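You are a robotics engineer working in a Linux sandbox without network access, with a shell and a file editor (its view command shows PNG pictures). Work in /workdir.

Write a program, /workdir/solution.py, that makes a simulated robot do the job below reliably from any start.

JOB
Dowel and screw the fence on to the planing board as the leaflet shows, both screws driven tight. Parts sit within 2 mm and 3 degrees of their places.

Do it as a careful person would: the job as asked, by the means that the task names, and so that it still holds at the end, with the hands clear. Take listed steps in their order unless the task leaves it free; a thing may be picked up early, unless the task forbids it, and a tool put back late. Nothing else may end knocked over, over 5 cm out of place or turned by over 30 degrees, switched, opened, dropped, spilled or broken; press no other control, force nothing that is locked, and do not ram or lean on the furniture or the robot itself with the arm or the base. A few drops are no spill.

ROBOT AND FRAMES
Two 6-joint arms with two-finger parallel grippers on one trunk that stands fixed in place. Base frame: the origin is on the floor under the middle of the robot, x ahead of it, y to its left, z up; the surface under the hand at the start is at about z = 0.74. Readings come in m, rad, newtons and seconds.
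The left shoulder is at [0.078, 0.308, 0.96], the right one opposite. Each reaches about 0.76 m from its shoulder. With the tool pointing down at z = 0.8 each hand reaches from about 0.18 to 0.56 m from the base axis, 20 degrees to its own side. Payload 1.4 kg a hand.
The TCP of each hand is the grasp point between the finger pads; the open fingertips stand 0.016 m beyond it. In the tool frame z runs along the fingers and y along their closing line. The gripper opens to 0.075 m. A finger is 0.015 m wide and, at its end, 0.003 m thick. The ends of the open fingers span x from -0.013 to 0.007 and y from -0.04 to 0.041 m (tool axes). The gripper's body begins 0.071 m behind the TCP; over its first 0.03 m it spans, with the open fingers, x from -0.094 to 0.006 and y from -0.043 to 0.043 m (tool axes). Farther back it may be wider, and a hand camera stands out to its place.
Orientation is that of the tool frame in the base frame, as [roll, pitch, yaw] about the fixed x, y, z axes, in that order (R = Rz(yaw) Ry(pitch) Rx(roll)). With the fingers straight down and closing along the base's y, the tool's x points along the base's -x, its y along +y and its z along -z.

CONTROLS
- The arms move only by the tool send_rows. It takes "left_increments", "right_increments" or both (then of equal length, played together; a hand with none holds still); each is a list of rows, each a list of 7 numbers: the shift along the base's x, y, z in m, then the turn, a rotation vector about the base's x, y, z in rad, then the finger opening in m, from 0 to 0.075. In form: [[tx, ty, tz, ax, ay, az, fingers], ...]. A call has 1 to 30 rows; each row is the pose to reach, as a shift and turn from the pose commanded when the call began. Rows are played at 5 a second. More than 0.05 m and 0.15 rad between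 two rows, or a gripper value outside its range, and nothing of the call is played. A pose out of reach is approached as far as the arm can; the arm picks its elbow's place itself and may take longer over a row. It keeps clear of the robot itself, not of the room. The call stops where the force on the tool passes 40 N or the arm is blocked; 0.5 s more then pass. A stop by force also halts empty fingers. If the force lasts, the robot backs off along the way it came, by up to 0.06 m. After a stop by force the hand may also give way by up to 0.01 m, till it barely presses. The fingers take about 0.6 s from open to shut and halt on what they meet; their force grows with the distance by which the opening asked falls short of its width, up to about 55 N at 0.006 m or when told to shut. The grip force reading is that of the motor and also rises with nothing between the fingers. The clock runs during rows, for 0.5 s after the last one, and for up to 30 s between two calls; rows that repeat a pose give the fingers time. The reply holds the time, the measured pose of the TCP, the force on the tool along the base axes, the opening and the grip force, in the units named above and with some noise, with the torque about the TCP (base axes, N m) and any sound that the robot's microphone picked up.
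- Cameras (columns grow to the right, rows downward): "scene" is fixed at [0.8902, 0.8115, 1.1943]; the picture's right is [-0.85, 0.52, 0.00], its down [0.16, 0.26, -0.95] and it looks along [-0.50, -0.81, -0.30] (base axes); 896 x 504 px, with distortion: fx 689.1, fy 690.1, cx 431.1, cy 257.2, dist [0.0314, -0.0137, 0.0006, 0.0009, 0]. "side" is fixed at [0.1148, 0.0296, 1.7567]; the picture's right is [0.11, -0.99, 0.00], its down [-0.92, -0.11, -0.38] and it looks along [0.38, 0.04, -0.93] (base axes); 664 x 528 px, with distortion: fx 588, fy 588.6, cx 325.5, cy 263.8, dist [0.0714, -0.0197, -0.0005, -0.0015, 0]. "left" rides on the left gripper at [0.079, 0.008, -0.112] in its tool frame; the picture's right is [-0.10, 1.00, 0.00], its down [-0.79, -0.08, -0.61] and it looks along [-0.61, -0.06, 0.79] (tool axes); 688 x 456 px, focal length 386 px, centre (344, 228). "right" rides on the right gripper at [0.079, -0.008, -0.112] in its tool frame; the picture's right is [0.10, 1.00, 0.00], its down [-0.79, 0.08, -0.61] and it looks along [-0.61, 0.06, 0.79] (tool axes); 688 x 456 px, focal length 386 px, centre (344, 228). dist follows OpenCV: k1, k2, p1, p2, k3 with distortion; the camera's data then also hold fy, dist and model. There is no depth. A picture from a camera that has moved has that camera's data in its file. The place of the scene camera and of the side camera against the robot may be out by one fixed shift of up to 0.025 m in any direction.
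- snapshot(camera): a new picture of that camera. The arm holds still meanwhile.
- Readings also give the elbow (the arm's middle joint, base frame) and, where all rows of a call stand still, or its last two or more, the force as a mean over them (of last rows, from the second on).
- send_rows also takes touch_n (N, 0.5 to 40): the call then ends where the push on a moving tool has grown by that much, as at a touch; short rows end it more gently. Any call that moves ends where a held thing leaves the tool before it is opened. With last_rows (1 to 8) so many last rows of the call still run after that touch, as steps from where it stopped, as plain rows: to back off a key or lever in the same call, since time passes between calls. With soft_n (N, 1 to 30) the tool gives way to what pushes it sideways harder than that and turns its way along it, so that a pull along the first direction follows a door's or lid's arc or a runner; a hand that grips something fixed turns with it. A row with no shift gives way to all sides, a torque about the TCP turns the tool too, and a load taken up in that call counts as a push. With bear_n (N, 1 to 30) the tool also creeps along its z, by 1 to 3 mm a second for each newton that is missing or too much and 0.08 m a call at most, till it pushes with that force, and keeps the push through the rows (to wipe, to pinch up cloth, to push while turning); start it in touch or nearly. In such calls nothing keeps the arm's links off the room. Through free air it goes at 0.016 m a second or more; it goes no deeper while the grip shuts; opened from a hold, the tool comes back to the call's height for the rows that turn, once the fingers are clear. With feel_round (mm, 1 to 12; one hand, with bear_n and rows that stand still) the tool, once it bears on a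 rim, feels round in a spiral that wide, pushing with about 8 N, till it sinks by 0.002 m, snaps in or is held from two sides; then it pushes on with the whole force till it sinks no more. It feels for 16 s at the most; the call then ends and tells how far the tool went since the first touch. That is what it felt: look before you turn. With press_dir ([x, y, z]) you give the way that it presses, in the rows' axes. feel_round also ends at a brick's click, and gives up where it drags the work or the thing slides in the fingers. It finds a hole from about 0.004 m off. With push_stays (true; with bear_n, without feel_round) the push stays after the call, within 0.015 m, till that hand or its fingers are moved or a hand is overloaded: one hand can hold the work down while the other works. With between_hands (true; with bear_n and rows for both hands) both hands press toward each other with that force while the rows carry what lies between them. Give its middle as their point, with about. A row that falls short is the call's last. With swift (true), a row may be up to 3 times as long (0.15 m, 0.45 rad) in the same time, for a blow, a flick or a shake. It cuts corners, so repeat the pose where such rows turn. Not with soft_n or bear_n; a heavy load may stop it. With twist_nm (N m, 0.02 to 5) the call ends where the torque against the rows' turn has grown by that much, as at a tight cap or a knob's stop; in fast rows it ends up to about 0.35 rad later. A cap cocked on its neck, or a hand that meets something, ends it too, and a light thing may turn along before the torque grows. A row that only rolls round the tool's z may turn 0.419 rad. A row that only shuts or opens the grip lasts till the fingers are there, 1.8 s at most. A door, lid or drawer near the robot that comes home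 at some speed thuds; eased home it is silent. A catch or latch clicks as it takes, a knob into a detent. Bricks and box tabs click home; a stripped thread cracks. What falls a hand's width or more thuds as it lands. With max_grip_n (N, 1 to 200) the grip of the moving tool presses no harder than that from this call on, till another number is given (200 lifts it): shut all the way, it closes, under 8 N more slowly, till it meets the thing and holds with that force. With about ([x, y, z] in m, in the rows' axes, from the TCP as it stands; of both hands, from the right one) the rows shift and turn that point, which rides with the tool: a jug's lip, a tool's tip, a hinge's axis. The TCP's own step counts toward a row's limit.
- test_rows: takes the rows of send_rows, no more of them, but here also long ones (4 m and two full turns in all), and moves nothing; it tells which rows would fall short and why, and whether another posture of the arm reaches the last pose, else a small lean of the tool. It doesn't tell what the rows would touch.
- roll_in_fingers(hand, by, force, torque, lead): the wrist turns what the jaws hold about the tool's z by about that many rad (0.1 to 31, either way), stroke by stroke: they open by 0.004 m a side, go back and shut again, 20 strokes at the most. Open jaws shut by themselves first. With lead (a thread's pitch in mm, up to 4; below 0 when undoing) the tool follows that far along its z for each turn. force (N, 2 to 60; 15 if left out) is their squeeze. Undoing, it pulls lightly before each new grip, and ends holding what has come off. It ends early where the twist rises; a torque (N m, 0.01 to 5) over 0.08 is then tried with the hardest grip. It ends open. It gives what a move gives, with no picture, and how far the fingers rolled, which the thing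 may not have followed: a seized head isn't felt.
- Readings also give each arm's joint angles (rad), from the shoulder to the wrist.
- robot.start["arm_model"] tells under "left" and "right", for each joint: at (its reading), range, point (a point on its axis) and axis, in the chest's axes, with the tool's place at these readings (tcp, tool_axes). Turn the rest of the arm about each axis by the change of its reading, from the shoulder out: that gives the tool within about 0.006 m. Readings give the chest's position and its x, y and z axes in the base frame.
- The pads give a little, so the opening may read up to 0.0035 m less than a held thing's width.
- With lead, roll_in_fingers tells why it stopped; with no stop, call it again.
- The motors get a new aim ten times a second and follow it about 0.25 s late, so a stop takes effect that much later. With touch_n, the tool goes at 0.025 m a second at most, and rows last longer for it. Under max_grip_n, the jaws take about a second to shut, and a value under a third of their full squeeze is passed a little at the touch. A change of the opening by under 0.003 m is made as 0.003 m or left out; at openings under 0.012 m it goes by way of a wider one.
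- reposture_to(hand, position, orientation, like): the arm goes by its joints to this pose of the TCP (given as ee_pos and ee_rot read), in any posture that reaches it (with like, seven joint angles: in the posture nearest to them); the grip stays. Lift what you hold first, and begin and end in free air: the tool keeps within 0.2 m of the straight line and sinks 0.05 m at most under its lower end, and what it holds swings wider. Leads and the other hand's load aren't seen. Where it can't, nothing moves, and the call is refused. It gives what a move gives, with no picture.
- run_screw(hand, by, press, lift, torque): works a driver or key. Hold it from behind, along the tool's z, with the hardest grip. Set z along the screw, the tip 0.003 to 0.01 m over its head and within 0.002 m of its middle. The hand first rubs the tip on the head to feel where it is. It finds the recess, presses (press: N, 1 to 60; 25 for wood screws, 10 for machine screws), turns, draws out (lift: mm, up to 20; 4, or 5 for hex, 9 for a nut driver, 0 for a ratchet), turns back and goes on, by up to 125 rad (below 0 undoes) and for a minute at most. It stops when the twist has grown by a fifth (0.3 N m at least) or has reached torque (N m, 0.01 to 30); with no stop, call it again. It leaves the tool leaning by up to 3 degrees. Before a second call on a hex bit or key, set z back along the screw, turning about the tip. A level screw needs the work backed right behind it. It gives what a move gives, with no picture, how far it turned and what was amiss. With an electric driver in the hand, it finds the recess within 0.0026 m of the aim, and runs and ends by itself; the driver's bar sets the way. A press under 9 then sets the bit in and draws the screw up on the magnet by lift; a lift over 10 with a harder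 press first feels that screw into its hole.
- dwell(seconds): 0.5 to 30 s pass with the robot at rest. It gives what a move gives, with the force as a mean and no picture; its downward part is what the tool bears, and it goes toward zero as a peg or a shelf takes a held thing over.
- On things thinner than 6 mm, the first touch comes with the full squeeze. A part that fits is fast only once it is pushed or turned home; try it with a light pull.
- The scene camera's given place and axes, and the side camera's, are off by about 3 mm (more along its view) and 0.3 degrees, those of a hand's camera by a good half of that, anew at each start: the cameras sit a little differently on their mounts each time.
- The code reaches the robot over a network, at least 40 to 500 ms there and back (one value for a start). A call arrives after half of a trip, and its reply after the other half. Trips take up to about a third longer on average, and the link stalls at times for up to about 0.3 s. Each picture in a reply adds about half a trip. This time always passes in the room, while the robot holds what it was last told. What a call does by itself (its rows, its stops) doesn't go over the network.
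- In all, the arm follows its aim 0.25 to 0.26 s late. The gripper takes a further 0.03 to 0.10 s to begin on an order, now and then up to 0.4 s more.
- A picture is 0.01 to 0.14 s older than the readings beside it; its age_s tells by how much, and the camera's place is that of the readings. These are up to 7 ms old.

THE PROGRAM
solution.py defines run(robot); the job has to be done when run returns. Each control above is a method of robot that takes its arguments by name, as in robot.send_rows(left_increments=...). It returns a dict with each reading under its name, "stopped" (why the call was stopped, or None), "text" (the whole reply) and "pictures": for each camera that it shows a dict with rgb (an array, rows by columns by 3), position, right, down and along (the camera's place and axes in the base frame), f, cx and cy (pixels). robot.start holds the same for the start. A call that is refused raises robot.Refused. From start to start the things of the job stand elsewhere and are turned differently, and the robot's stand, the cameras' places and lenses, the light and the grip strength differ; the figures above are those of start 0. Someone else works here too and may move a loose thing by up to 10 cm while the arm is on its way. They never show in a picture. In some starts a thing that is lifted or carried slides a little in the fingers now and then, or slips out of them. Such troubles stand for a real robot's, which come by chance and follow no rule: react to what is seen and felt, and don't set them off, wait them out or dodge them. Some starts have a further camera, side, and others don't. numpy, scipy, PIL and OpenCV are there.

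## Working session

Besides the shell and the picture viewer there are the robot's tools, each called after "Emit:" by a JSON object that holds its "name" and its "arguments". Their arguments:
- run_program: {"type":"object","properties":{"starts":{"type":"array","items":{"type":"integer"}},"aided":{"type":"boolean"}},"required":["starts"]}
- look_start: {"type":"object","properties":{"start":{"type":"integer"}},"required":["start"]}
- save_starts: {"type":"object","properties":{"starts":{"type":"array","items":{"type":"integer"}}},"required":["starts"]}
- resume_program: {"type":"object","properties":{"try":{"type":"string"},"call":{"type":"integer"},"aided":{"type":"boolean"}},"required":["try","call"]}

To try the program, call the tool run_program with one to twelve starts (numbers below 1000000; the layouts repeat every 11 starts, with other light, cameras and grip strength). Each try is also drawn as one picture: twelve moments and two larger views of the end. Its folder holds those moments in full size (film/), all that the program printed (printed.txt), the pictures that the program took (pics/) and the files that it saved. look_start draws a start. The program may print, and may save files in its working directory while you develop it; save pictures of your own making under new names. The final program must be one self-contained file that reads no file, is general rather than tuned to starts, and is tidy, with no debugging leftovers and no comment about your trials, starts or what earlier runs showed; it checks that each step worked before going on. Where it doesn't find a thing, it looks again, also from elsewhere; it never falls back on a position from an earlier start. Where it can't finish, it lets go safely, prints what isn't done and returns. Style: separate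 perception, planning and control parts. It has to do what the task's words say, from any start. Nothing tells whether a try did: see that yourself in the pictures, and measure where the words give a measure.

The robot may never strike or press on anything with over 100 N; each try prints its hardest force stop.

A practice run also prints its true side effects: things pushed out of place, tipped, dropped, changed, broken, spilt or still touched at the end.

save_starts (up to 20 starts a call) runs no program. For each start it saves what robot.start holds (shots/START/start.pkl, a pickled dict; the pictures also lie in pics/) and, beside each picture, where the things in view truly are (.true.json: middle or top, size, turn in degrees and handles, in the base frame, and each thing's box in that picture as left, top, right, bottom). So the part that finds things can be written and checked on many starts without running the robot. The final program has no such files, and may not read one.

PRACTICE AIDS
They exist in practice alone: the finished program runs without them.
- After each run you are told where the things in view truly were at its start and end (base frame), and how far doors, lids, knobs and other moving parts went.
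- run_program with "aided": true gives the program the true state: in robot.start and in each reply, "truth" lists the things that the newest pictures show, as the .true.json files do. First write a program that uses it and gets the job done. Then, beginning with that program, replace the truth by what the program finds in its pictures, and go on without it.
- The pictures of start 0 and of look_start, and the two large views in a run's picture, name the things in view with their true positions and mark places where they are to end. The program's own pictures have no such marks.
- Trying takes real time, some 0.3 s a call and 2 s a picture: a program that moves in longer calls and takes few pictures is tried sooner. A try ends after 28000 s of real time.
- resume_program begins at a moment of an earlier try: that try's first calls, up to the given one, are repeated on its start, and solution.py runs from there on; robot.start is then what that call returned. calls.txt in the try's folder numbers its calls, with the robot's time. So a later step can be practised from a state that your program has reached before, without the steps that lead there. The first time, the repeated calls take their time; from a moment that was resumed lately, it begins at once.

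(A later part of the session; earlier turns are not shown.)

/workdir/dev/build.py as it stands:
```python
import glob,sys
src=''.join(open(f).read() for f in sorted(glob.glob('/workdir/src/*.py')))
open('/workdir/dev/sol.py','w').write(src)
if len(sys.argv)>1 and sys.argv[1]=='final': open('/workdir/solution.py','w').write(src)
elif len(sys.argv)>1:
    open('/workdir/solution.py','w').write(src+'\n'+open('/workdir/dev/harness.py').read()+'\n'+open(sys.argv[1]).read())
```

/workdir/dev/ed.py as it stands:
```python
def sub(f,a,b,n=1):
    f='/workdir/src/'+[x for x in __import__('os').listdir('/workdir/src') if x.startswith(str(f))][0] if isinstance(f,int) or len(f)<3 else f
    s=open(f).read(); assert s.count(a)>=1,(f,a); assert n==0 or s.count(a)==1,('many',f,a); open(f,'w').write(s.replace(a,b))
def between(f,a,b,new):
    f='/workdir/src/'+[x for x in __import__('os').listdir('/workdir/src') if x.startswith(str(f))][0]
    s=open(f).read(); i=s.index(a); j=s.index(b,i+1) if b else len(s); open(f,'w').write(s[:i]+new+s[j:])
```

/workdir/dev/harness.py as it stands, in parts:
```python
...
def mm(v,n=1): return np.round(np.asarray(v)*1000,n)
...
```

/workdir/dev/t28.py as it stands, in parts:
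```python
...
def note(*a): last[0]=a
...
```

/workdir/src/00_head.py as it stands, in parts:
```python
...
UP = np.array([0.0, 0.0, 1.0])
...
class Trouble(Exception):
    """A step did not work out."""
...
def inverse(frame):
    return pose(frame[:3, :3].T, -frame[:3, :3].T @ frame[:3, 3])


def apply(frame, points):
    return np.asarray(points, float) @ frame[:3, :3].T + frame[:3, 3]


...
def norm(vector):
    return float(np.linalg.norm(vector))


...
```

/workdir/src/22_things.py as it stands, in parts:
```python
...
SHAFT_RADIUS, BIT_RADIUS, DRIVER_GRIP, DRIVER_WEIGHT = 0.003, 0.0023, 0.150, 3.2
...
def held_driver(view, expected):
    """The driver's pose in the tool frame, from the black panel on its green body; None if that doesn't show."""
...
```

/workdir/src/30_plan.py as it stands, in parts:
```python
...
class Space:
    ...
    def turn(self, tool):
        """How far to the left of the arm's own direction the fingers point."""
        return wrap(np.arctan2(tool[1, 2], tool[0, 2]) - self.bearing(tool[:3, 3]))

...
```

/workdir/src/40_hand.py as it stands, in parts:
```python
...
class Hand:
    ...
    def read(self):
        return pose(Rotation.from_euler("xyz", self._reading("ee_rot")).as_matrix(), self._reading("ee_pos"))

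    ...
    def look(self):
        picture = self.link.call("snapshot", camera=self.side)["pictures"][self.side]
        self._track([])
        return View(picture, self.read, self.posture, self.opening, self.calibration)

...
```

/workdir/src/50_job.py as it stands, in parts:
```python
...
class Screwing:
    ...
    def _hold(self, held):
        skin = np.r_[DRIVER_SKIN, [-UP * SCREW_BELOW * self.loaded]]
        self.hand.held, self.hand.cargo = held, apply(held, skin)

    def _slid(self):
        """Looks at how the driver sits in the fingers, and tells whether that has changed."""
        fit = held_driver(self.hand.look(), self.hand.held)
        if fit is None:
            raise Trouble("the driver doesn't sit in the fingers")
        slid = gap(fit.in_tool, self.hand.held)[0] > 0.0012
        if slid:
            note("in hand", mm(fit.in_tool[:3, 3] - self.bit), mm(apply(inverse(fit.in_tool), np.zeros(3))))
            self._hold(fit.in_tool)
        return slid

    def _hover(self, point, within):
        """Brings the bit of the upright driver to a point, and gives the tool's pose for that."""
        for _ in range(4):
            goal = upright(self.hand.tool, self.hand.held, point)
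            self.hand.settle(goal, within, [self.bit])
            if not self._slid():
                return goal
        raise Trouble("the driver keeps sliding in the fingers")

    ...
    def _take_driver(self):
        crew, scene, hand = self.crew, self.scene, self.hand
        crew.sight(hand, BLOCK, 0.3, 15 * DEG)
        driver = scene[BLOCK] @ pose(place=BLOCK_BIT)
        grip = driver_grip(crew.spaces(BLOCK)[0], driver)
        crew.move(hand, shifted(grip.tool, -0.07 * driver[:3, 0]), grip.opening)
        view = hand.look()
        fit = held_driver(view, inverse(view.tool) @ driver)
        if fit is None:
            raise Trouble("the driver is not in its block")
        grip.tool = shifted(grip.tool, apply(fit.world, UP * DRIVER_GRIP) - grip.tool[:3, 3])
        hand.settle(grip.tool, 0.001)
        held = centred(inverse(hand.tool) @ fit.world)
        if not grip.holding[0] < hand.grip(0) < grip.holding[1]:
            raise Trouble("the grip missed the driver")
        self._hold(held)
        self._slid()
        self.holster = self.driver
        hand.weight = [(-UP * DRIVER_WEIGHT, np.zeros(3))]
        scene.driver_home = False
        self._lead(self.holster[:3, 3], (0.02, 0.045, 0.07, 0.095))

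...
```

```bash
cd /workdir && sed -n '1,311p' src/50_job.py
```

```text
# =============================================================================
# The job
# =============================================================================

def pecks(pitch):
    """Offsets at which to try a hole: the middle twice, then two rings."""
    rings = [(radius * pitch, angle) for radius, count in ((1, 6), (2, 10)) for angle in np.arange(count) * 2 * np.pi / count]
    return [np.zeros(3)] * 2 + [radius * np.array([np.cos(angle), np.sin(angle), 0]) for radius, angle in rings]


class Pressing:
    """Keeps track of a part that is shoved home: how high it stood when last felt, and how hard to shove next."""

    HARDEST = 54

    def __init__(self, height, force=38):
        self.height, self.force, self.shoves = height, force, 0

    def home(self, height):
        """Takes in a newly felt height. The part is home when it is down, or nearly so and the hardest shove didn't move it."""
        stalled = self.shoves > 0 and height > self.height - 0.001
        done = self.shoves > 0 and height < (0.002 if stalled and self.force == self.HARDEST else 0.0008)
        self.height, self.shoves = height, self.shoves + 1
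        self.force = min(self.HARDEST, self.force + 8 * stalled)
        return done


class Dowelling:
    """Leaflet step 2. A dowel is laid on the bed, where the right hand has room to take it by one end."""

    def __init__(self, crew):
        self.crew, self.scene, self.hand = crew, crew.scene, crew.right

    def fit(self, hole):
        if hole not in self.scene.filled:
            self._take_upright(self._staged())
            self._insert(hole)
        self._press_home(hole)

    def recover(self, attempt):
        self.crew.free(dowel_places(self.scene[BED]))
        self.crew.survey([FENCE, STAND], attempt)

    def _staged(self):
        """A dowel that lies on the bed. The bed is searched first if the bench has too few."""
        scene = self.scene
        loose = [dowel for dowel in scene.dowels if not scene.over_bed(dowel[:3, 3])]
        dowel = self._see_on_bed() if len(loose) + len(scene.filled) < len(DOWEL_HOLES) else None
        if dowel is None or not any(upright_grips(self.crew.spaces(dowel)[0], dowel)):
            self._fetch()
            dowel = self._see_on_bed()
        if dowel is None:
            raise Trouble("the dowel is not on the bed")
        return dowel

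    def _see_on_bed(self):
        for tilt in (-20, 0):
            view, bed = self.crew.sight(self.hand, BED, 0.22, tilt * DEG)
            dowel = self.scene.sight_dowel_on_bed(view, bed)
            if dowel is not None:
                return dowel
        return None

    def _fetch(self):
        crew, scene = self.crew, self.scene
        for dowel in sorted(scene.dowels, key=lambda dowel: dowel[0, 3]):
            spaces = crew.spaces(dowel)
            grip, place = staging(dowel_grips(spaces, dowel), dowel, dowel_places(scene[BED]),
                                  lambda place: any(upright_grips(spaces[0], place)))
            if grip:
                break
        else:
            raise Trouble("no dowel is to be had")
        note("dowel", mm(dowel[:3, 3]), grip.hand.side, "cost", round(grip.cost, 2))
        seen = scene.sight_dowel(crew.hover(grip, dowel), dowel)
        note("seen", mm(seen[:3, 3] - dowel[:3, 3]), dg(wrap(yaw_of(seen) - yaw_of(dowel))))
        grip.follow(dowel, seen)
        crew.take(grip, seen, DOWEL_SKIN)
        scene.forget_dowel(seen)
        crew.put(grip.hand, place, grip.opening)
        scene.dowels.append(place)

    def _take_upright(self, dowel):
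        grip = next(upright_grips(self.crew.spaces(dowel)[0], dowel), None)
        if grip is None:
            raise Trouble("the dowel lies badly")
        self.crew.move(self.hand, raised(grip.tool, HOVER), grip.opening, dowel)
        forward = dowel[:3, 0] @ grip.tool[:3, 2] > 0
        self.crew.take(grip, dowel if forward else dowel @ pose(rot_z(np.pi)), DOWEL_SKIN)
        self.scene.forget_dowel(dowel)

    def _measure(self, goal):
        """The held dowel's pose in the tool frame, seen against the bench."""
        crew, hand = self.crew, self.hand
        space, tip = crew.spaces()[0], apply(goal @ hand.held, (DOWEL_LENGTH / 2, 0, 0))
        tools = (shifted(goal, spot + UP * 0.045 - tip) for spot in self.scene.bare_spots(tip))
        for tool in itertools.islice((tool for tool in tools if space.room(tool) > 0.005 and space.clearance(tool, 0.01) > 0.01), 0, 9, 8):
            crew.move(hand, tool)
            held = held_dowel(hand.look(), hand.held)
            if held is not None:
                return held
        raise Trouble("the dowel sits askew in the fingers")

    def _insert(self, hole):
        crew, scene, hand = self.crew, self.scene, self.hand
        goal = upright_over(crew.spaces()[0], hand.held, apply(scene[BED], DOWEL_HOLES[hole]))
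        held = self._measure(goal)
        tip = apply(held, (DOWEL_LENGTH / 2, 0, 0))
        crew.move(hand, raised(goal, 0.025))
        goal = self._aim(goal, held, hole)
        beside = shifted(goal, scene[BED][:3, 1] * 0.011)
        hand.touch(beside, tip, 0.008, 0.003, 3)
        surface = hand.press(beside, tip, [7])
        note("surface", mm(surface))
        hand.lift(0.01)
        for attempt, offset in enumerate(pecks(0.002)):
            if attempt == 1:
                goal = self._aim(goal, held, hole)
            target = shifted(goal, offset + UP * surface)
            hand.settle(raised(target, 0.003), 0.0008, [tip])
            hand.settle(raised(target, -0.003), 0.001, [tip], tries=2)
            note("off", mm(apply(hand.tool, tip) - apply(target, tip)))
            depth = 0.0
            for force, least in ((3, -np.inf), (7, -np.inf), (11, 0.0012)):
                if least < depth < 0.0055:
                    depth = -hand.press(target, tip, [force])
                    note("peck", attempt, force, mm(depth))
                    if depth > 0.0022:
                        scene.filled.add(hole)
            if hole in scene.filled:
                hand.ease()
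                crew.release(hand, 0.026)
                return
            hand.lift(0.01)
        raise Trouble("the dowel doesn't go into its hole")

    def _aim(self, goal, held, hole):
        """The tool's pose with the dowel's end on the hole, from a view close above it."""
        self.hand.settle(raised(goal, 0.014), 0.002)
        bed = self.scene.sight_bed(self.hand.look())
        rotation = turn_between(goal[:3, :3] @ held[:3, 0], -bed[:3, 2]) @ goal[:3, :3]
        return pose(rotation, apply(bed, DOWEL_HOLES[hole]) - rotation @ apply(held, (DOWEL_LENGTH / 2, 0, 0)))

    def _press_home(self, hole):
        """Shoves the dowel down with the fingertips, harder if need be, until it stands no higher than it should."""
        crew, scene, hand = self.crew, self.scene, self.hand
        top = DOWEL_HOLES[hole] + UP * DOWEL_PROUD
        goal = fingertips_on(crew.spaces()[0], apply(scene[BED], top), 0.006)
        datum = crew.datum(hand, goal)
        pressing, misses = Pressing(0.012), 0
        for _ in range(20):
            hand.settle(raised(goal, 0.024), 0.003)
            goal = shifted(goal, (apply(scene.sight_bed(hand.look()), top) - apply(goal, FINGER_END)) * (1, 1, 0))
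            target = raised(goal, datum)
            height = hand.feel(target, FINGER_END, pressing.height, 0.0007)
            off = hand.miss(raised(target, height), [FINGER_END])
            note("home", mm(height), "off", mm(apply(hand.tool, FINGER_END) - apply(target, FINGER_END))[:2], pressing.force)
            misses = misses + 1 if height < -0.005 else 0
            if not misses and off < (0.0014 if pressing.height > 0.009 else 0.002):
                if pressing.home(height):
                    hand.lift(HOVER)
                    return
                hand.shove(raised(target, max(0, height - 0.004)), FINGER_END, 26 if height > 0.009 else pressing.force)
            hand.lift(max(0.012, 0.016 - height))
            if misses == 3:
                scene.filled.remove(hole)
                raise Trouble("the dowel is not in its hole")
        raise Trouble("the dowel doesn't go home")


class Fencing:
    """Leaflet step 3. If the right hand can't take the fence by its middle where it lies, it is laid on the bed first."""

    def __init__(self, crew):
        self.crew, self.scene, self.hand = crew, crew.scene, crew.right
        self.seated = False

    def fit(self):
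        if not self.seated:
            if self._seating_grip(self.scene.need(FENCE)) is None:
                self._fetch()
            self._take(self._seating_grip(self.scene[FENCE]))
            self._seat()
        self._press_home()
        self.scene.place(FENCE, self.scene[BED] @ FENCE_SEAT)

    def recover(self, attempt):
        scene = self.scene
        self.crew.free(fence_places(scene[BED]))
        self.crew.survey([FENCE, STAND], attempt)
        self.seated = self.seated and norm((scene[FENCE] - scene[BED] @ FENCE_SEAT)[:2, 3]) < 0.008

    def _seating_grip(self, fence):
        return next(seating_grips(self.crew.spaces(FENCE)[0], fence, self.scene[BED] @ FENCE_SEAT), None)

    def _take(self, grip):
        crew, scene = self.crew, self.scene
        if grip is None:
            raise Trouble("the fence can't be taken")
        before = scene[FENCE]
        fit = FENCE.spot(crew.hover(grip, FENCE), before)
        if fit is None:
            raise Trouble("the fence is no longer where it was")
        scene.place(FENCE, fit.world)
        note("fence", grip.hand.side, round(grip.cost, 2), fit.matched, fit.expected, mm(scene[FENCE][:3, 3] - before[:3, 3]))
        grip.follow(before, scene[FENCE])
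        crew.take(grip, scene[FENCE], box_skin(FENCE_SIZE))
        scene.frames[FENCE.name] = None

    def _staging(self, fence):
        """The best grip to carry the fence from there to the bed, the place for it, and the cost of that."""
        spaces = self.crew.spaces(FENCE)
        grip, place = staging(fence_grips(spaces, fence), fence, fence_places(self.scene[BED]), self._seating_grip)
        return grip, place, grip.rated() if grip else 20 + 7 * awkwardness(spaces, fence)

    def _fetch(self):
        """Lays the fence on the bed. If it lies awkwardly, it is first nudged round."""
        crew, scene = self.crew, self.scene
        for nudges_left in (3, 2, 1, 0):
            grip, place, cost = self._staging(scene[FENCE])
            nudges = list(fence_nudges(crew.spaces(FENCE), scene[FENCE])) if nudges_left and cost > 4.5 else []
            costs = [self._staging(nudge.outcome)[2] + 1.2 for nudge in nudges]
            note("fence cost", round(cost, 2), np.round(costs, 1))
            if min(costs, default=cost) >= cost:
                break
            nudge = nudges[np.argmin(costs)]
            before = scene[FENCE]
            crew.sight(nudge.hand, FENCE)
            if gap(before, scene[FENCE])[0] < 0.015:
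                correction = scene[FENCE] @ inverse(before)
                crew.nudge(nudge._replace(path=[correction @ tool for tool in nudge.path]), FENCE)
                scene.place(FENCE, correction @ nudge.outcome)
                crew.sight(nudge.hand, FENCE)
                note("nudged", mm(scene[FENCE][:2, 3] - (correction @ nudge.outcome)[:2, 3]), dg(yaw_of(before)), dg(yaw_of(nudge.outcome)), dg(yaw_of(scene[FENCE])))
        self._take(grip)
        crew.put(grip.hand, place, grip.opening)
        scene.place(FENCE, place)
        crew.sight(self.hand, FENCE)

    def _seat(self):
        crew, scene, hand = self.crew, self.scene, self.hand
        space = crew.spaces()[0]
        seat = max((FENCE_SEAT @ pose(rot_z(turn)) for turn in (0, np.pi)), key=lambda seat: space.room(scene[BED] @ seat @ inverse(hand.held)))
        goal = raised(scene[BED] @ seat, DOWEL_PROUD) @ inverse(hand.held)
        crew.move(hand, raised(goal, 0.025))
        goal = self._aim(goal, seat)
        middle, holes = hand.held[:3, 3], apply(hand.held, apply(inverse(FENCE_SEAT), DOWEL_HOLES))
        beside = shifted(goal, scene[BED][:3, 1] * 0.009)
        hand.touch(beside, middle, 0.008, 0.003, 3)
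        surface = hand.press(beside, middle, [7])
        note("surface", mm(surface), mm((apply(hand.tool, holes) - apply(beside, holes))))
        hand.lift(0.01)
        for attempt, offset in enumerate(pecks(0.002)):
            if attempt == 1:
                goal = self._aim(goal, seat)
            target = shifted(goal, offset + UP * surface)
            hand.settle(raised(target, 0.004), 0.0008, holes)
            hand.settle(raised(target, -0.003), 0.001, holes, tries=2)
            note("off", *mm(apply(hand.tool, holes) - apply(target, holes)))
            heights = []
            for force in (3, 7, 13, 20):
                hand.press(target, middle, [force])
                heights.append((apply(hand.tool, holes) - apply(target, holes))[:, 2])
            note("peck", attempt, *mm(np.transpose(heights)))
            if max(heights[-1]) < -0.002:
                hand.ease()
                place = hand.tool @ hand.held
                crew.release(hand, 0.058)
                scene.place(FENCE, place)
                self.seated = True
                return
            hand.lift(0.01)
        raise Trouble("the fence doesn't go on to the dowels")

    def _aim(self, goal, seat):
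        """The tool's pose with the fence's holes on the dowels, from one view of both the fence and the bed."""
        hand = self.hand
        hand.settle(raised(goal, 0.014), 0.002)
        view = hand.look()
        fit = FENCE.held(view, hand.held)
        if fit is None:
            raise Trouble("the fence sits askew in the fingers")
        note("held fence", fit.matched, fit.expected, mm(fit.in_tool[:3, 3] - hand.held[:3, 3]), dg(difference(fit.in_tool, hand.held)[3:]))
        hand.held = fit.in_tool
        covered = grow(view.outline(view.project(corners(fit.world, FENCE_SIZE))), 5)
        return raised(self.scene.sight_bed(view, covered) @ seat, DOWEL_PROUD) @ inverse(hand.held)

    def _press_home(self):
        """Shoves on the fence over each dowel in turn, until both ends are down."""
        crew, scene, hand = self.crew, self.scene, self.hand
        tops = apply(scene[BED], DOWEL_HOLES + UP * FENCE_SIZE[2])
        goals = [fingertips_on(crew.spaces()[0], top, 0.016) for top in tops]
        goals = [raised(goal, crew.datum(hand, goal)) for goal in goals]
        ends, home = [Pressing(0.012, 46), Pressing(0.012, 46)], [False, False]
        for end in (1, 0) * 9:
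            crew.move(hand, raised(goals[end], ends[end].height + 0.012), 0)
            height = hand.feel(goals[end], FINGER_END, ends[end].height, 0.002)
            note("home", end, mm(height), mm(hand.miss(raised(goals[end], height), [FINGER_END])), ends[end].force)
            if height < -0.0035:
                raise Trouble("the fingertips don't find the fence on its seat")
            home[end] = ends[end].home(height)
            if not home[end]:
                hand.shove(raised(goals[end], max(0, height - 0.003)), FINGER_END, ends[end].force)
            hand.lift(HOVER if all(home) else 0.012)
            if all(home):
                return
        raise Trouble("the fence doesn't go home")
```

```bash
cd /workdir && grep -n "^class \|^def \|    def " src/22_things.py && sed -n '/^def held_driver/,/^def find_shaft/p' src/22_things.py && cat dev/t31.py
```

```text
34:def bed_shape():
49:def corners(frame, size):
53:def box_skin(size):
58:def outside_box(frame, size, points):
63:def flattened(frame, height=TABLE):
67:def share_of(view, mask, points, least=0.3):
74:class Box:
77:    def __init__(self, name, size, shape, colour, least):
80:    def top(self, frame):
84:    def votes(self, view):
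88:    def plausible(self, view, frame):
91:    def recognised(self, view, frame):
95:    def spot(self, view, frame, shift=0.003, turn=2 * DEG, doubt=1.0, covered=None):
101:    def guesses(self, views):
105:    def search(self, views, doubt=2.0):
116:    def _sight(self, view, frame):
121:class Fence(Box):
124:    def guesses(self, views):
127:    def spot(self, view, frame, shift=0.003, turn=2 * DEG, doubt=1.0, covered=None):
141:    def _at_rest(self, frame):
144:    def held(self, view, expected):
150:    def votes(self, view):
154:class Stand(Box):
157:    def recognised(self, view, frame):
160:    def guesses(self, views):
165:class Block(Box):
168:    def guesses(self, views):
187:def find_fingertips(views):
200:def find_head(view, near, within=0.007):
219:def fit_dowel(view, frame, shift, turn, on_bench):
226:def dowels_on_bench(view):
253:def dowel_shading(grid, toward):
265:def match_dowel(view, light, frame):
267:    def detail(image):
283:def dowel_on_bed(view, bed, filled):
315:def held_dowel(view, expected):
335:def held_driver(view, expected):
349:def across(view, point):
354:def rod_evidence(view, driver, low, high, radius, offsets):
367:def find_shaft(view, driver):
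380:def screw_on_bit(view, driver, offset):
def held_driver(view, expected):
    """The driver's pose in the tool frame, from the black panel on its green body; None if that doesn't show."""
    dark = (view.red > -0.15) & (view.light < -0.1)
    slide = spread((0.008, 0.0015, 0.008), (0.7 * DEG, 4 * DEG, 0.7 * DEG))
    fits = (fit_shape(view, PANEL, expected @ pose(place=-UP * sunk), slide, dark, view.green, (24, 12, 5, 3, 2))
            for sunk in (0, 0.01, -0.01, 0.02))
    foot = np.linspace((-0.0213, -0.01, 0.126), (-0.0213, 0.01, 0.126), 9)
    for fit in fits:
        sides = [share_of(view, mask, apply(fit.world, foot + UP * step)) or 0 for mask, step in ((dark, 0.0015), (view.green, -0.0015))]
        if fit.matched > 45 and min(sides) > 0.7:
            return fit
    return None


def across(view, point):
    """The level direction across the line of sight to a point."""
    return unit(np.cross(UP, point - view.camera[:3, 3]))


def rod_evidence(view, driver, low, high, radius, offsets):
    """For each offset across the line of sight, the evidence of a rod between two heights on the driver's axis."""
    axis = apply(driver, np.outer(np.arange(low, high, 0.001), UP))
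    pixels = view.project(axis[:, None] + offsets[:, None] * across(view, driver[:3, 3]))
    shown, cell = view.shows(pixels), offsets[1] - offsets[0]
    colour = ndimage.uniform_filter1d(np.log(sample(view.rgb, pixels) + 12), 5, axis=0)
    step = np.linalg.norm(ndimage.gaussian_filter1d(colour, 0.0003 / cell, axis=1, order=1), axis=-1) / cell
    edges = shown * step / (step + 90)
    sides, beyond = ([ndimage.shift(edges, (0, sign * round(reach / cell)), order=0) for sign in (-1, 1)]
                     for reach in (radius, radius + 0.0022))
    return (np.sqrt(sides[0] * sides[1]) - 0.2 * (beyond[0] + beyond[1])).sum(0) / np.maximum(shown.sum(0), len(axis) / 2)


def find_shaft(view, driver):
exec(open('/workdir/dev/off.py').read())
ims=[]
for run,ns in (('055_start37',(363,364,365)),('055_start44',(421,425,383)),('055_start41',(None,)*3)):
    V=views('runs/'+run)
    if ns[0] is None: ns=[n for n in V if n>400 and V[n]().side=='right'][:3]
    for n in ns:
        v=V[n](); fit=held_driver(v,v.held); im=rgb(v)
        dots(im,fit.edges[fit.good],(255,255,0),1,9); dots(im,fit.edges[~fit.good],(255,0,0),1,9); ims.append(im); print(n,fit.matched,fit.expected,round(fit.scatter,2))
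show(ims,3,.66)
```

```bash
cd /workdir && for k in 37 38 39 40 41 44 45; do echo "== $k"; grep -a -e "in hand" -e TROUBLE runs/055_start$k/notes.txt | cut -c1-110 | head -14; done
```

```text
== 37
350 in hand [0.2 1.4 0.1] [  1.2   0.3 150.2]
359 in hand [ 0.2 -1.3  0.3] [  1.5   0.7 150.5]
361 in hand [-1.3  1.3  1.4] [  0.9  -0.4 150. ]
363 in hand [ 1.3 -0.1 -1.5] [  1.   -0.3 150.5]
364 in hand [-1.2 -0.   1.6] [  1.   -0.2 150.2]
365 in hand [ 1.8 -0.2 -2.4] [  0.7  -0.2 150.7]
367 in hand [-1.5 -1.1  1.6] [  1.4   0.7 150.2]
367 TROUBLE the driver keeps sliding in the fingers _hover:2439 < _carry:2447 < _pick:2529 < fit:2392 < persis
381 in hand [-0.5  1.2  1.3] [  1.2  -0.6 150.3]
384 in hand [ 0.3 -1.4 -1.2] [  1.   1. 150.]
393 in hand [ 1.8  1.3 -2.1] [  1.2  -0.4 150.7]
413 TROUBLE the driver can't be brought there bit_over:1615 < _carry:2445 < _insert:2552 < fit:2393 < persist:
422 in hand [ 1.3 -1.6  5.4] [  1.8   0.4 154.3]
425 in hand [-1.6 -0.7  1.5] [  1.3   1.2 153.6]
== 38
451 in hand [ 0.2 -0.   5.4] [  0.3  -0.7 153.5]
453 in hand [ 0.9  1.1 -1. ] [ -0.   -1.7 153.8]
461 in hand [ 0.3 -1.3  0.4] [  0.2  -0.6 154.3]
481 in hand [-0.1  1.1 -1.2] [  0.7  -1.3 153.7]
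533 in hand [-1.3 -1.5  3.1] [ -1.    0.1 154. ]
536 in hand [-1.1 -0.5 -0.3] [ -0.8   0.3 153. ]
538 in hand [ 2.4  1.3 -1. ] [ -0.1  -0.8 154.5]
549 in hand [-1.3 -0.8  0.4] [ -0.2   0.  153.6]
555 in hand [ 1.1  0.7 -0.7] [  0.1  -0.7 154.2]
574 in hand [1.6 1.1 5.2] [  0.5  -1.4 158.1]
576 in hand [-1.  -0.8  0.8] [  1.2  -0.9 157.7]
639 in hand [ 0.9  2.  -0.1] [  1.2  -2.9 158.5]
643 in hand [ 0.2 -1.6 -1.4] [  1.   -1.  157.9]
657 in hand [-0.1 -0.3  8.2] [  1.3  -0.9 162.1]
== 39
468 in hand [-0.9  2.3  1.2] [  0.4  -0.8 148.8]
476 in hand [ 1.9 -1.1  7.6] [  1.1  -0.5 154.1]
510 in hand [ 1.  -0.8  0.2] [  0.8   0.3 155. ]
575 in hand [ 0.4  0.5 -1.7] [  2.3  -0.4 154.5]
580 in hand [-0.4 -0.2  7.3] [  1.5  -0.1 157.9]
584 in hand [-1.6 -0.1 -0.1] [  0.6  -0.2 156.5]
586 in hand [ 3.   0.2 -0.1] [  1.9  -0.3 158.9]
632 in hand [-1.3  0.1  0.4] [  1.2  -0.4 158.1]
684 in hand [ 1.5  0.3 -1.8] [  2.8  -0.7 158.4]
689 in hand [-1.3 -0.1  1.5] [  0.8  -0.5 158.2]
699 in hand [ 1.9  0.3 -1. ] [  1.3  -0.9 159.2]
706 in hand [-2.2 -1.7  2. ] [  0.8   0.8 158.5]
715 in hand [ 0.3  1.9 -1. ] [  0.7  -1.  158.2]
== 40
451 in hand [ 0.6  1.6 -0.3] [  0.8  -0.8 150.9]
459 in hand [-1.  -0.4  0.7] [  0.8  -0.5 150.4]
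544 in hand [-0.2 -1.   1.3] [ -0.4   0.  150.8]
549 in hand [ 1.1  0.3 -1.4] [  0.7  -0.4 151.1]
653 in hand [-1.1 -0.3  0.8] [ -0.5   0.1 150.5]
658 in hand [ 1.1  0.7 -1.1] [  0.7  -0.8 151. ]
== 41
443 in hand [-0.9 -0.6  0.6] [ -0.6   0.  149.3]
521 in hand [ 1.3 -0.8 -1.5] [  0.5   0.8 149.7]
526 in hand [-0.7  0.7  1.4] [  0.    0.2 149.8]
619 in hand [ 0.6 -0.6 -1.3] [  0.3   0.7 149.7]
621 in hand [-0.4  1.6  0.9] [ -0.6  -0.7 149.8]
== 44
375 in hand [-0.9  1.1  0.1] [  0.2  -0.8 148.3]
383 in hand [-0.2  2.2  2.4] [ -0.   -2.9 149.3]
385 in hand [-0.6 -2.2 -0.7] [ -0.8  -0.7 148.5]
393 in hand [-0.7 -0.3  1. ] [ -0.5  -0.5 148.3]
395 in hand [ 1.1  0.  -1.6] [ -0.6  -0.5 148.5]
421 in hand [ 0.1 -0.8 -0.9] [  0.7  -0.1 148.1]
423 in hand [-0.6  0.6  2.1] [  0.1  -0.8 148.7]
425 in hand [ 0.7  0.  -3.3] [ -0.5  -0.7 147.7]
427 in hand [ 1.8 -0.2  0.3] [  0.1  -0.7 149.5]
428 in hand [-0.8  0.1  1.1] [  0.2  -0.8 149.3]
428 TROUBLE the driver keeps sliding in the fingers _hover:2439 < _carry:2447 < _insert:2552 < fit:2393 < pers
439 in hand [-1.8 -0.   1.4] [ -0.3  -0.7 148.4]
445 in hand [ 1.2  0.1 -1.1] [ -0.4  -0.6 148.9]
452 in hand [-0.7  0.1  1.1] [ -0.6  -0.8 148.8]
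== 45
390 in hand [-0.7  0.5  1. ] [  0.6  -0.2 150.3]
394 in hand [-0.7  0.3  1.3] [  0.1  -0.2 150.3]
397 in hand [ 1.7 -0.1 -0.9] [  0.7  -0.2 151.4]
406 in hand [-1.5  0.5 -0.2] [ -0.3  -0.8 150. ]
425 in hand [ 2.4 -1.9  2.9] [  1.    0.6 153.4]
427 in hand [-0.5  0.6  0.9] [  0.6   0.  153.5]
428 in hand [ 0.9 -0.2 -0.8] [  0.5   0.2 153.9]
465 in hand [ 0.6 -0.5  2.7] [  1.1   0.6 155.7]
512 in hand [-0.5  1.3  1. ] [ -0.6  -0.6 155.8]
517 in hand [ 0.6 -0.3 -1.4] [  0.8  -0.4 155.7]
547 in hand [ 1.4  0.5 -0.3] [  0.3  -0.7 156.7]
554 in hand [-0.8 -0.9  0.4] [  1.1   0.  156.2]
625 in hand [-0.6  0.9  1.1] [ -0.2  -0.7 156.2]
627 in hand [ 0.4 -1.5 -1. ] [  1.1   0.6 156.1]
```

```bash
cd /workdir && cat src/20_view.py | sed -n '1,260p'; sed -n 1,33p src/22_things.py
```

```text
# =============================================================================
# Perception: pictures, and fitting the edges of known shapes to them
# =============================================================================

def sample(image, pixels):
    """Bilinear lookup at an array of (column, row) pairs."""
    pixels = np.asarray(pixels, np.float32)
    flat = pixels.reshape(-1, 2)
    padded = np.zeros((-(-len(flat) // 1024) * 1024 or 1024, 2), np.float32)
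    padded[:len(flat)] = flat
    found = cv2.remap(image, padded.reshape(-1, 1024, 2), None, cv2.INTER_LINEAR, borderMode=cv2.BORDER_REPLICATE)
    return found.reshape((-1,) + image.shape[2:])[:len(flat)].reshape(pixels.shape[:-1] + image.shape[2:])


def grow(mask, pixels):
    disc = cv2.getStructuringElement(cv2.MORPH_ELLIPSE, (2 * pixels + 1, 2 * pixels + 1))
    return cv2.dilate(mask.astype(np.uint8), disc) > 0


class View:
    """A hand camera's picture, with its colours told apart and the camera's calibrated pose."""

    def __init__(self, picture, read, posture, opening, calibration):
        self.side, self.posture, self.opening, self.calibration = posture.side, posture, opening, calibration
        self.rgb = picture["rgb"].astype(np.float32)
        self.linear = (self.rgb / 255) ** 2.2
        self.focal = picture["f"]
        self.centre = np.array([picture["cx"], picture["cy"]]) - 0.5
        self.size = np.array(self.rgb.shape[1::-1])
        u, _, v = np.linalg.svd(np.c_[picture["right"], picture["down"], picture["along"]])
        self.given_mount = inverse(read) @ pose(u @ v, picture["position"])
        self.update()
        self.gripper = self._gripper_mask()
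        self.hidden = grow(self.gripper, 5)
        self._classify()

    def update(self):
        """Takes over the latest calibration."""
        self.tool = self.calibration.true(self.posture)
        self.mount = self.calibration.mount(self.side, self.given_mount)
        self.camera = self.tool @ self.mount

    def pixels(self, in_camera):
        return self.focal * in_camera[..., :2] / np.maximum(in_camera[..., 2:], 1e-3) + self.centre

    def project(self, points):
        return self.pixels(apply(inverse(self.camera), points))

    def project_held(self, in_tool):
        return self.pixels(apply(inverse(self.mount), in_tool))

    def rays(self, pixels):
        flat = (np.asarray(pixels, float) - self.centre) / self.focal
        return unit(np.concatenate([flat, np.ones_like(flat[..., :1])], -1)) @ self.camera[:3, :3].T

    def on_level(self, pixels, height):
        """The points at that height which the pixels show."""
        rays = self.rays(pixels)
        return self.camera[:3, 3] + rays * ((height - self.camera[2, 3]) / np.minimum(rays[..., 2:], -1e-3))

    def shows(self, pixels, border=3):
        inside = np.all((pixels >= border) & (pixels <= self.size - 1 - border), -1)
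        return inside & (sample(self.hidden.astype(np.float32), pixels) < 0.5)

    def outline(self, pixels):
        """Mask of the convex hull of some pixels."""
        mask = np.zeros(self.rgb.shape[:2], np.uint8)
        corners = np.round(np.clip(np.reshape(pixels, (-1, 2)), -4000, 4000)).astype(np.int32)
        cv2.fillConvexPoly(mask, cv2.convexHull(corners), 1)
        return mask > 0

    def _gripper_mask(self):
        mask = self.outline(self.project_held(list(itertools.product((-0.094, FINGER_NEAR), (-0.046, 0.046), (-0.09, PALM)))))
        for sign in (-1, 1):
            for slab in zip(FINGER, FINGER[1:]):
                corners = [(x, sign * (self.opening / 2 + y), z)
                           for z, thick, far in slab for x in (far, FINGER_NEAR) for y in (0, thick)]
                mask |= self.outline(self.project_held(corners))
        return mask

    def _classify(self):
        """Colours as log ratios against the bench's green, which takes out the camera's cast."""
        smooth = cv2.GaussianBlur(self.rgb, (0, 0), 0.9) + 4
        red, blue = np.log(smooth[..., 0] / smooth[..., 1]), np.log(smooth[..., 2] / smooth[..., 1])
        palm = self.project_held(np.mgrid[0.006:0.007:1, -0.03:0.03:30j, -0.08:-0.072:6j].reshape(3, -1).T)
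        guess = (np.array([np.median(sample(red, palm)) - 0.17, np.median(sample(blue, palm)) - 0.23]),
                 3 * np.median(sample(smooth[..., 1].copy(), palm)))
        green, level = self.calibration.bench_colours.get(self.side, guess)
        for _ in range(5):
            near = (np.hypot(red - green[0], blue - green[1]) < 0.08) & ~self.hidden
            if near.sum() > 1500:
                green = np.array([red[near].mean(), blue[near].mean()])
                level = np.median(smooth[..., 1][near])
        if near.sum() > 40000 and self.tool[2, 2] < -0.95:
            self.calibration.bench_colours.setdefault(self.side, (green, level))
        self.red, self.blue = red - green[0], blue - green[1]
        self.light = np.log(smooth[..., 1] / level)
        self.blue[(smooth[..., 1] > 252) & (smooth[..., 2] < 235)] = 0.05
        bleached = (smooth[..., 0] > np.maximum(212, smooth[..., 1] - 1)) & (self.light > 0.35) & (self.blue < 0.17)
        self.red[bleached] = np.maximum(self.red[bleached], 0.2)  # Birch loses its red in bright light.
        seen = ~self.gripper
        self.bench = seen & (np.abs(self.red) < 0.11) & (self.blue < 0.16) & (self.blue > -0.3)
        self.floor = seen & (self.blue > 0.4) & (self.red < 0.1)
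        self.bare = self.bench | self.floor
        self.walnut = seen & (self.red + 0.85 * self.blue > 0.355) & (self.red > 0.19) & (self.blue < 0.31)
        self.walnut &= (self.red > 0.27) | (self.light > -0.35)  # Its sheen is greyish, but not dark.
        self.timber = self.walnut | (seen & (self.red > 0.16) & (self.blue < 0.2))
        self.wood = self.timber & ~self.walnut
        self.steel = seen & (self.blue > 0.09) & (self.red > 0.05) & (self.red - self.blue < 0.16) & (self.light > -0.55)
        self.green = seen & (self.red < -0.3) & (self.blue < 0.1)


class Shape:
    """Points along the sharp edges of a solid. Each has the normal of the face it bounds and a way out of that face."""

    def __init__(self):
        self.points, self.normals, self.outward = (np.zeros((0, 3)) for _ in range(3))
        self.rim = np.zeros(0, bool)
        self.sharp = True

    def _add(self, points, normal, outward, rim):
        self.points = np.r_[self.points, points]
        self.normals = np.r_[self.normals, np.broadcast_to(normal, points.shape)]
        self.outward = np.r_[self.outward, np.broadcast_to(outward, points.shape)]
        self.rim = np.r_[self.rim, np.full(len(points), rim)]

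    def edge(self, a, b, normal, outward, pitch=0.005):
        count = max(3, int(norm(np.subtract(b, a)) / pitch))
        share = (np.arange(count)[:, None] + 0.5) / count
        self._add(np.add(a, share * np.subtract(b, a)), normal, outward, False)

    def face(self, low, high, normal, pitch=0.005, skip=()):
        """The four edges of an axis-parallel face."""
        axes = [k for k in range(3) if normal[k] == 0]
        for across, along in (axes, axes[::-1]):
            for sign, level in ((-1, low[across]), (1, high[across])):
                a, b, outward = np.array(low, float), np.array(high, float), np.eye(3)[across] * sign
                a[across] = b[across] = level
                if not any(np.allclose(outward, way) for way in skip):
                    self.edge(a, b, normal, outward, pitch)

    def creases(self, eye):
        """Which points lie between two faces that the eye sees."""
        return self.sharp & (np.sum(unit(eye - self.points) * self.outward, 1) > 0.2)

    def hole(self, centre, radius, count=12):
        angles = np.arange(count) * 2 * np.pi / count
        ring = np.c_[np.cos(angles), np.sin(angles), np.zeros(count)]
        self._add(np.add(centre, radius * ring), UP, -ring, True)

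    @classmethod
    def box(cls, size, holes=(), pitch=0.004):
        """A box that stands on the origin, with holes (x, radius) along the middle of its top."""
        shape = cls()
        x, y, z = size * (0.5, 0.5, 1)
        shape.face((-x, -y, z), (x, y, z), UP, pitch)
        for sign in (-1, 1):
            shape.face((sign * x, -y, 0), (sign * x, y, z), (sign, 0, 0), 2 * pitch, skip=[UP])
            shape.face((-x, sign * y, 0), (x, sign * y, z), (0, sign, 0), 2 * pitch, skip=[UP])
        for along, radius in holes:
            shape.hole((along, 0, z), radius)
        return shape

    @classmethod
    def rod(cls, eye, radius, length):
        """The outline of a round rod along x, as an eye at that place sees it."""
        shape, axis = cls(), np.array([1.0, 0, 0])
        shape.sharp = False
        toward = unit(eye * (0, 1, 1))
        side = np.cross(axis, toward)
        angles = np.linspace(-1, 1, 5)[:, None]
        for sign in (-1, 1):
            half = axis * (length / 2 - 0.001)
            shape.edge(sign * radius * side - half, sign * radius * side + half, toward, sign * side, 0.002)
            ring = np.cos(angles) * toward + np.sin(angles) * side
            end = sign * axis * (length / 2 - 0.0004)
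            if sign * unit(eye - end)[0] > 0.1:
                shape._add(end - radius * ring, sign * axis, -ring, False)
            else:
                shape._add(end + radius * ring, ring, sign * axis, False)
        return shape


class Fit:
    """A shape's pose in the tool frame, and how well the picture bears it out."""

    def __init__(self, view, in_tool, information, expected, matched, scatter):
        self.in_tool, self.information, self.world = in_tool, information, view.tool @ in_tool
        self.expected, self.matched, self.scatter = expected, matched, scatter
        self.share = matched / max(expected, 1)
        self.score = matched * self.share


def find_edges(view, pixels, across, reach, inside, outside):
    """Looks along each normal for the step from an inside to an outside mask; gives its offset and whether it was found."""
    steps = np.arange(-reach - 3, reach + 3.01, 0.5)
    line = pixels[:, None] + steps[None, :, None] * across[:, None]
    along = across[:, None, ::-1] * [1, -1]
    colour = sum(sample(view.linear, line + k * along) for k in (-1, 0, 1)) / 3
    change = colour[:, 2:] - colour[:, :-2]
    root = np.sqrt(colour + 1e-3)
    strength = np.linalg.norm(root[:, 2:] - root[:, :-2], axis=-1)
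    peak = np.zeros_like(strength, bool)
    peak[:, 5:-5] = (strength[:, 5:-5] >= strength[:, 4:-6]) & (strength[:, 5:-5] >= strength[:, 6:-4])
    middle = line[:, 1:-1]
    peak &= sample(inside, middle - 2.2 * across[:, None]) > 0.5
    peak &= sample(outside, middle + 2.2 * across[:, None]) > 0.5
    score = peak * np.minimum(strength, 0.15) * np.exp(-0.5 * (steps[1:-1] / reach) ** 2)
    best, rows = np.clip(np.argmax(score, 1), 4, score.shape[1] - 5), np.arange(len(pixels))
    window = change[rows[:, None], best[:, None] + np.arange(-4, 5)]
    weights = np.einsum("nkc,nc->nk", window, unit(window[:, 4]))
    weights = np.maximum(weights - 0.35 * weights[:, 4:5], 0)
    weights[:, 5:] *= np.cumprod(weights[:, 5:] > 0, 1)
    weights[:, 3::-1] *= np.cumprod(weights[:, 3::-1] > 0, 1)
    offset = steps[1:-1][best] + 0.5 * (weights @ np.arange(-4, 5)) / (weights.sum(1) + 1e-12)
    return offset, (score[rows, best] > 0) & (strength[rows, best] > 0.018)


def fit_shape(view, shape, in_tool, covariance, inside, outside=None, reaches=(8, 5, 3, 2, 2), covered=None, wary=False):
    """Refines a shape's pose in the tool frame from its edges, with a Gaussian prior on a twist about the TCP.

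    A wary fit at first leaves out the edges along a face that shows as a mere sliver, as they pass for the outline.
    """
    prior, start = np.linalg.inv(covariance), in_tool
    to_camera = inverse(view.mount)
    inside = inside.astype(np.float32)
    outside = np.ones_like(inside) if outside is None else outside.astype(np.float32)
    anything = np.ones_like(inside)
    for reach in reaches:
        frame = to_camera @ in_tool
        points = apply(frame, shape.points)
        normals, outward = shape.normals @ frame[:3, :3].T, shape.outward @ frame[:3, :3].T
        pixels = view.pixels(points)
        tangent = unit(view.pixels(points + 1e-4 * np.cross(normals, outward)) - pixels)
        across = tangent[:, ::-1] * [1, -1]
        across *= np.sign(np.sum((view.pixels(points + 1e-4 * outward) - pixels) * across, 1))[:, None]
        use = (np.sum(unit(points) * normals, 1) < -0.08) & (points[:, 2] > 0.03) & view.shows(pixels)
        if reach > 3:
            beside = -np.sum(unit(points) * outward, 1)
            use &= ~shape.rim & ~(wary & (beside > 0.06) & (beside < 0.2))
        if covered is not None:
            use &= sample(covered.astype(np.float32), pixels) < 0.5
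        if use.sum() < 6:
            return Fit(view, start, np.zeros((6, 6)), int(use.sum()), 0, 9.0)
        crease = shape.creases(apply(inverse(frame), np.zeros(3)))
        pixels, across, kind = pixels[use], across[use], np.where(shape.rim, 2, crease)[use]
        offset, found = np.zeros(len(kind)), np.zeros(len(kind), bool)
        for index in np.unique(kind):
            some = kind == index
            beyond = (outside, inside, anything)[index]
            offset[some], found[some] = find_edges(view, pixels[some], across[some], reach, inside, beyond)
        edges = pixels + offset[:, None] * across
        found &= view.shows(edges)
        for _ in range(3):
            held = apply(in_tool, shape.points[use])
            seen = apply(to_camera, held)
            miss = np.sum((view.pixels(seen) - edges) * across, 1)
            pull = np.c_[across, -np.sum(across * seen[:, :2], 1) / seen[:, 2]] * (view.focal / seen[:, 2:]) @ to_camera[:3, :3]
            jacobian = np.c_[pull, np.cross(held, pull)]


# =============================================================================
# Perception: the things of the job
# =============================================================================

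# Each box has its frame's origin under its middle; a dowel's is in its middle, with x along it.
BED_SIZE = np.array([0.19, 0.26, 0.024])
BED_STEP, BED_REBATE = -0.045, 0.016
BED_TOP = TABLE + BED_SIZE[2]
FENCE_SIZE = np.array([0.14, 0.04, 0.022])
FENCE_SEAT = pose(place=(0.025, -0.085, BED_SIZE[2]))
SCREW_HOLES = np.array([(-0.020, 0, FENCE_SIZE[2]), (0.020, 0, FENCE_SIZE[2])])
DOWEL_HOLES = apply(FENCE_SEAT, [(-0.053, 0, 0), (0.053, 0, 0)])
DOWEL_RADIUS, DOWEL_LENGTH, DOWEL_PROUD = 0.004, 0.030, 0.014
DOWEL_SIZE = np.array([DOWEL_LENGTH, 2 * DOWEL_RADIUS, 2 * DOWEL_RADIUS])
DOWEL_SKIN = np.array([(x * DOWEL_LENGTH, DOWEL_RADIUS * np.cos(a), DOWEL_RADIUS * np.sin(a))
                       for x in (-0.49, 0.49) for a in np.arange(12) * np.pi / 6])
STAND_SIZE = np.array([0.12, 0.03, 0.032])
STAND_HEADS = np.array([(0.015, 0, 0.041), (0.045, 0, 0.041)])
HEAD_RADIUS, THREAD_RADIUS, SCREW_BELOW = 0.004, 0.0015, 0.032
BLOCK_SIZE = np.array([0.19, 0.07, 0.07])
BLOCK_BIT = np.array([-0.0425, 0.0, 0.006])
# The driver's frame has its origin in the bit's tip and z up its shaft.
SHAFT_RADIUS, BIT_RADIUS, DRIVER_GRIP, DRIVER_WEIGHT = 0.003, 0.0023, 0.150, 3.2
DRIVER_SKIN = np.array([(radius * np.cos(a), radius * np.sin(a), z) for a in np.arange(4) * np.pi / 2
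                        for z, radius in ((0, 0), (0.04, 0.003), (0.09, 0.02), (0.13, 0.025), (0.17, 0.025), (0.22, 0.025))])
RECESS = 0.003
PANEL = Shape()
PANEL.face((-0.0213, -0.013, 0.126), (-0.0213, 0.013, 0.190), (-1, 0, 0), 0.0012)
PANEL.sharp = False
```

```bash
cd /workdir && cat > /tmp/e.py <<'EOF'
exec(open('/workdir/dev/ed.py').read())
between(50,'    def _slid(self):','    def _hover(self, point, within):','''    def _in_fingers(self):
        fit = held_driver(self.hand.look(), self.hand.held)
        if fit is None:
            raise Trouble("the driver doesn't sit in the fingers")
        return fit.in_tool

    def _slid(self):
        """Looks whether the driver has slid in the fingers. A shift along it shows far better than a turn."""
        held = self._in_fingers()
        bit, grip = apply(inverse(self.hand.held) @ held, np.outer((0, DRIVER_GRIP), UP))
        slid = abs(grip[2] - DRIVER_GRIP) > 0.002 or norm(bit) > 0.005
        if slid:
            note("in hand", mm(bit), mm(grip))
            self._hold(held)
        return slid

''')
sub(50,'''        self._hold(held)
        self._slid()
        self.holster''','''        self._hold(held)
        self._hold(self._in_fingers())
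        self.holster''')
EOF
python3 /tmp/e.py && cat dev/ed.py && python3 dev/build.py dev/full.py && cat dev/full.py && sed -n '/    def _in_fingers/,/    def _carry/p' src/50_job.py
```

```text
def sub(f,a,b,n=1):
    f='/workdir/src/'+[x for x in __import__('os').listdir('/workdir/src') if x.startswith(str(f))][0] if isinstance(f,int) or len(f)<3 else f
    s=open(f).read(); assert s.count(a)>=1,(f,a); assert n==0 or s.count(a)==1,('many',f,a); open(f,'w').write(s.replace(a,b))
def between(f,a,b,new):
    f='/workdir/src/'+[x for x in __import__('os').listdir('/workdir/src') if x.startswith(str(f))][0]
    s=open(f).read(); i=s.index(a); j=s.index(b,i+1) if b else len(s); open(f,'w').write(s[:i]+new+s[j:])
@guarded
def run(robot): _run(start(robot))
    def _in_fingers(self):
        fit = held_driver(self.hand.look(), self.hand.held)
        if fit is None:
            raise Trouble("the driver doesn't sit in the fingers")
        return fit.in_tool

    def _slid(self):
        """Looks whether the driver has slid in the fingers. A shift along it shows far better than a turn."""
        held = self._in_fingers()
        bit, grip = apply(inverse(self.hand.held) @ held, np.outer((0, DRIVER_GRIP), UP))
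        slid = abs(grip[2] - DRIVER_GRIP) > 0.002 or norm(bit) > 0.005
        if slid:
            note("in hand", mm(bit), mm(grip))
            self._hold(held)
        return slid

    def _hover(self, point, within):
        """Brings the bit of the upright driver to a point, and gives the tool's pose for that."""
        for _ in range(4):
            goal = upright(self.hand.tool, self.hand.held, point)
            self.hand.settle(goal, within, [self.bit])
            if not self._slid():
                return goal
        raise Trouble("the driver keeps sliding in the fingers")

    def _carry(self, point, turn):
```

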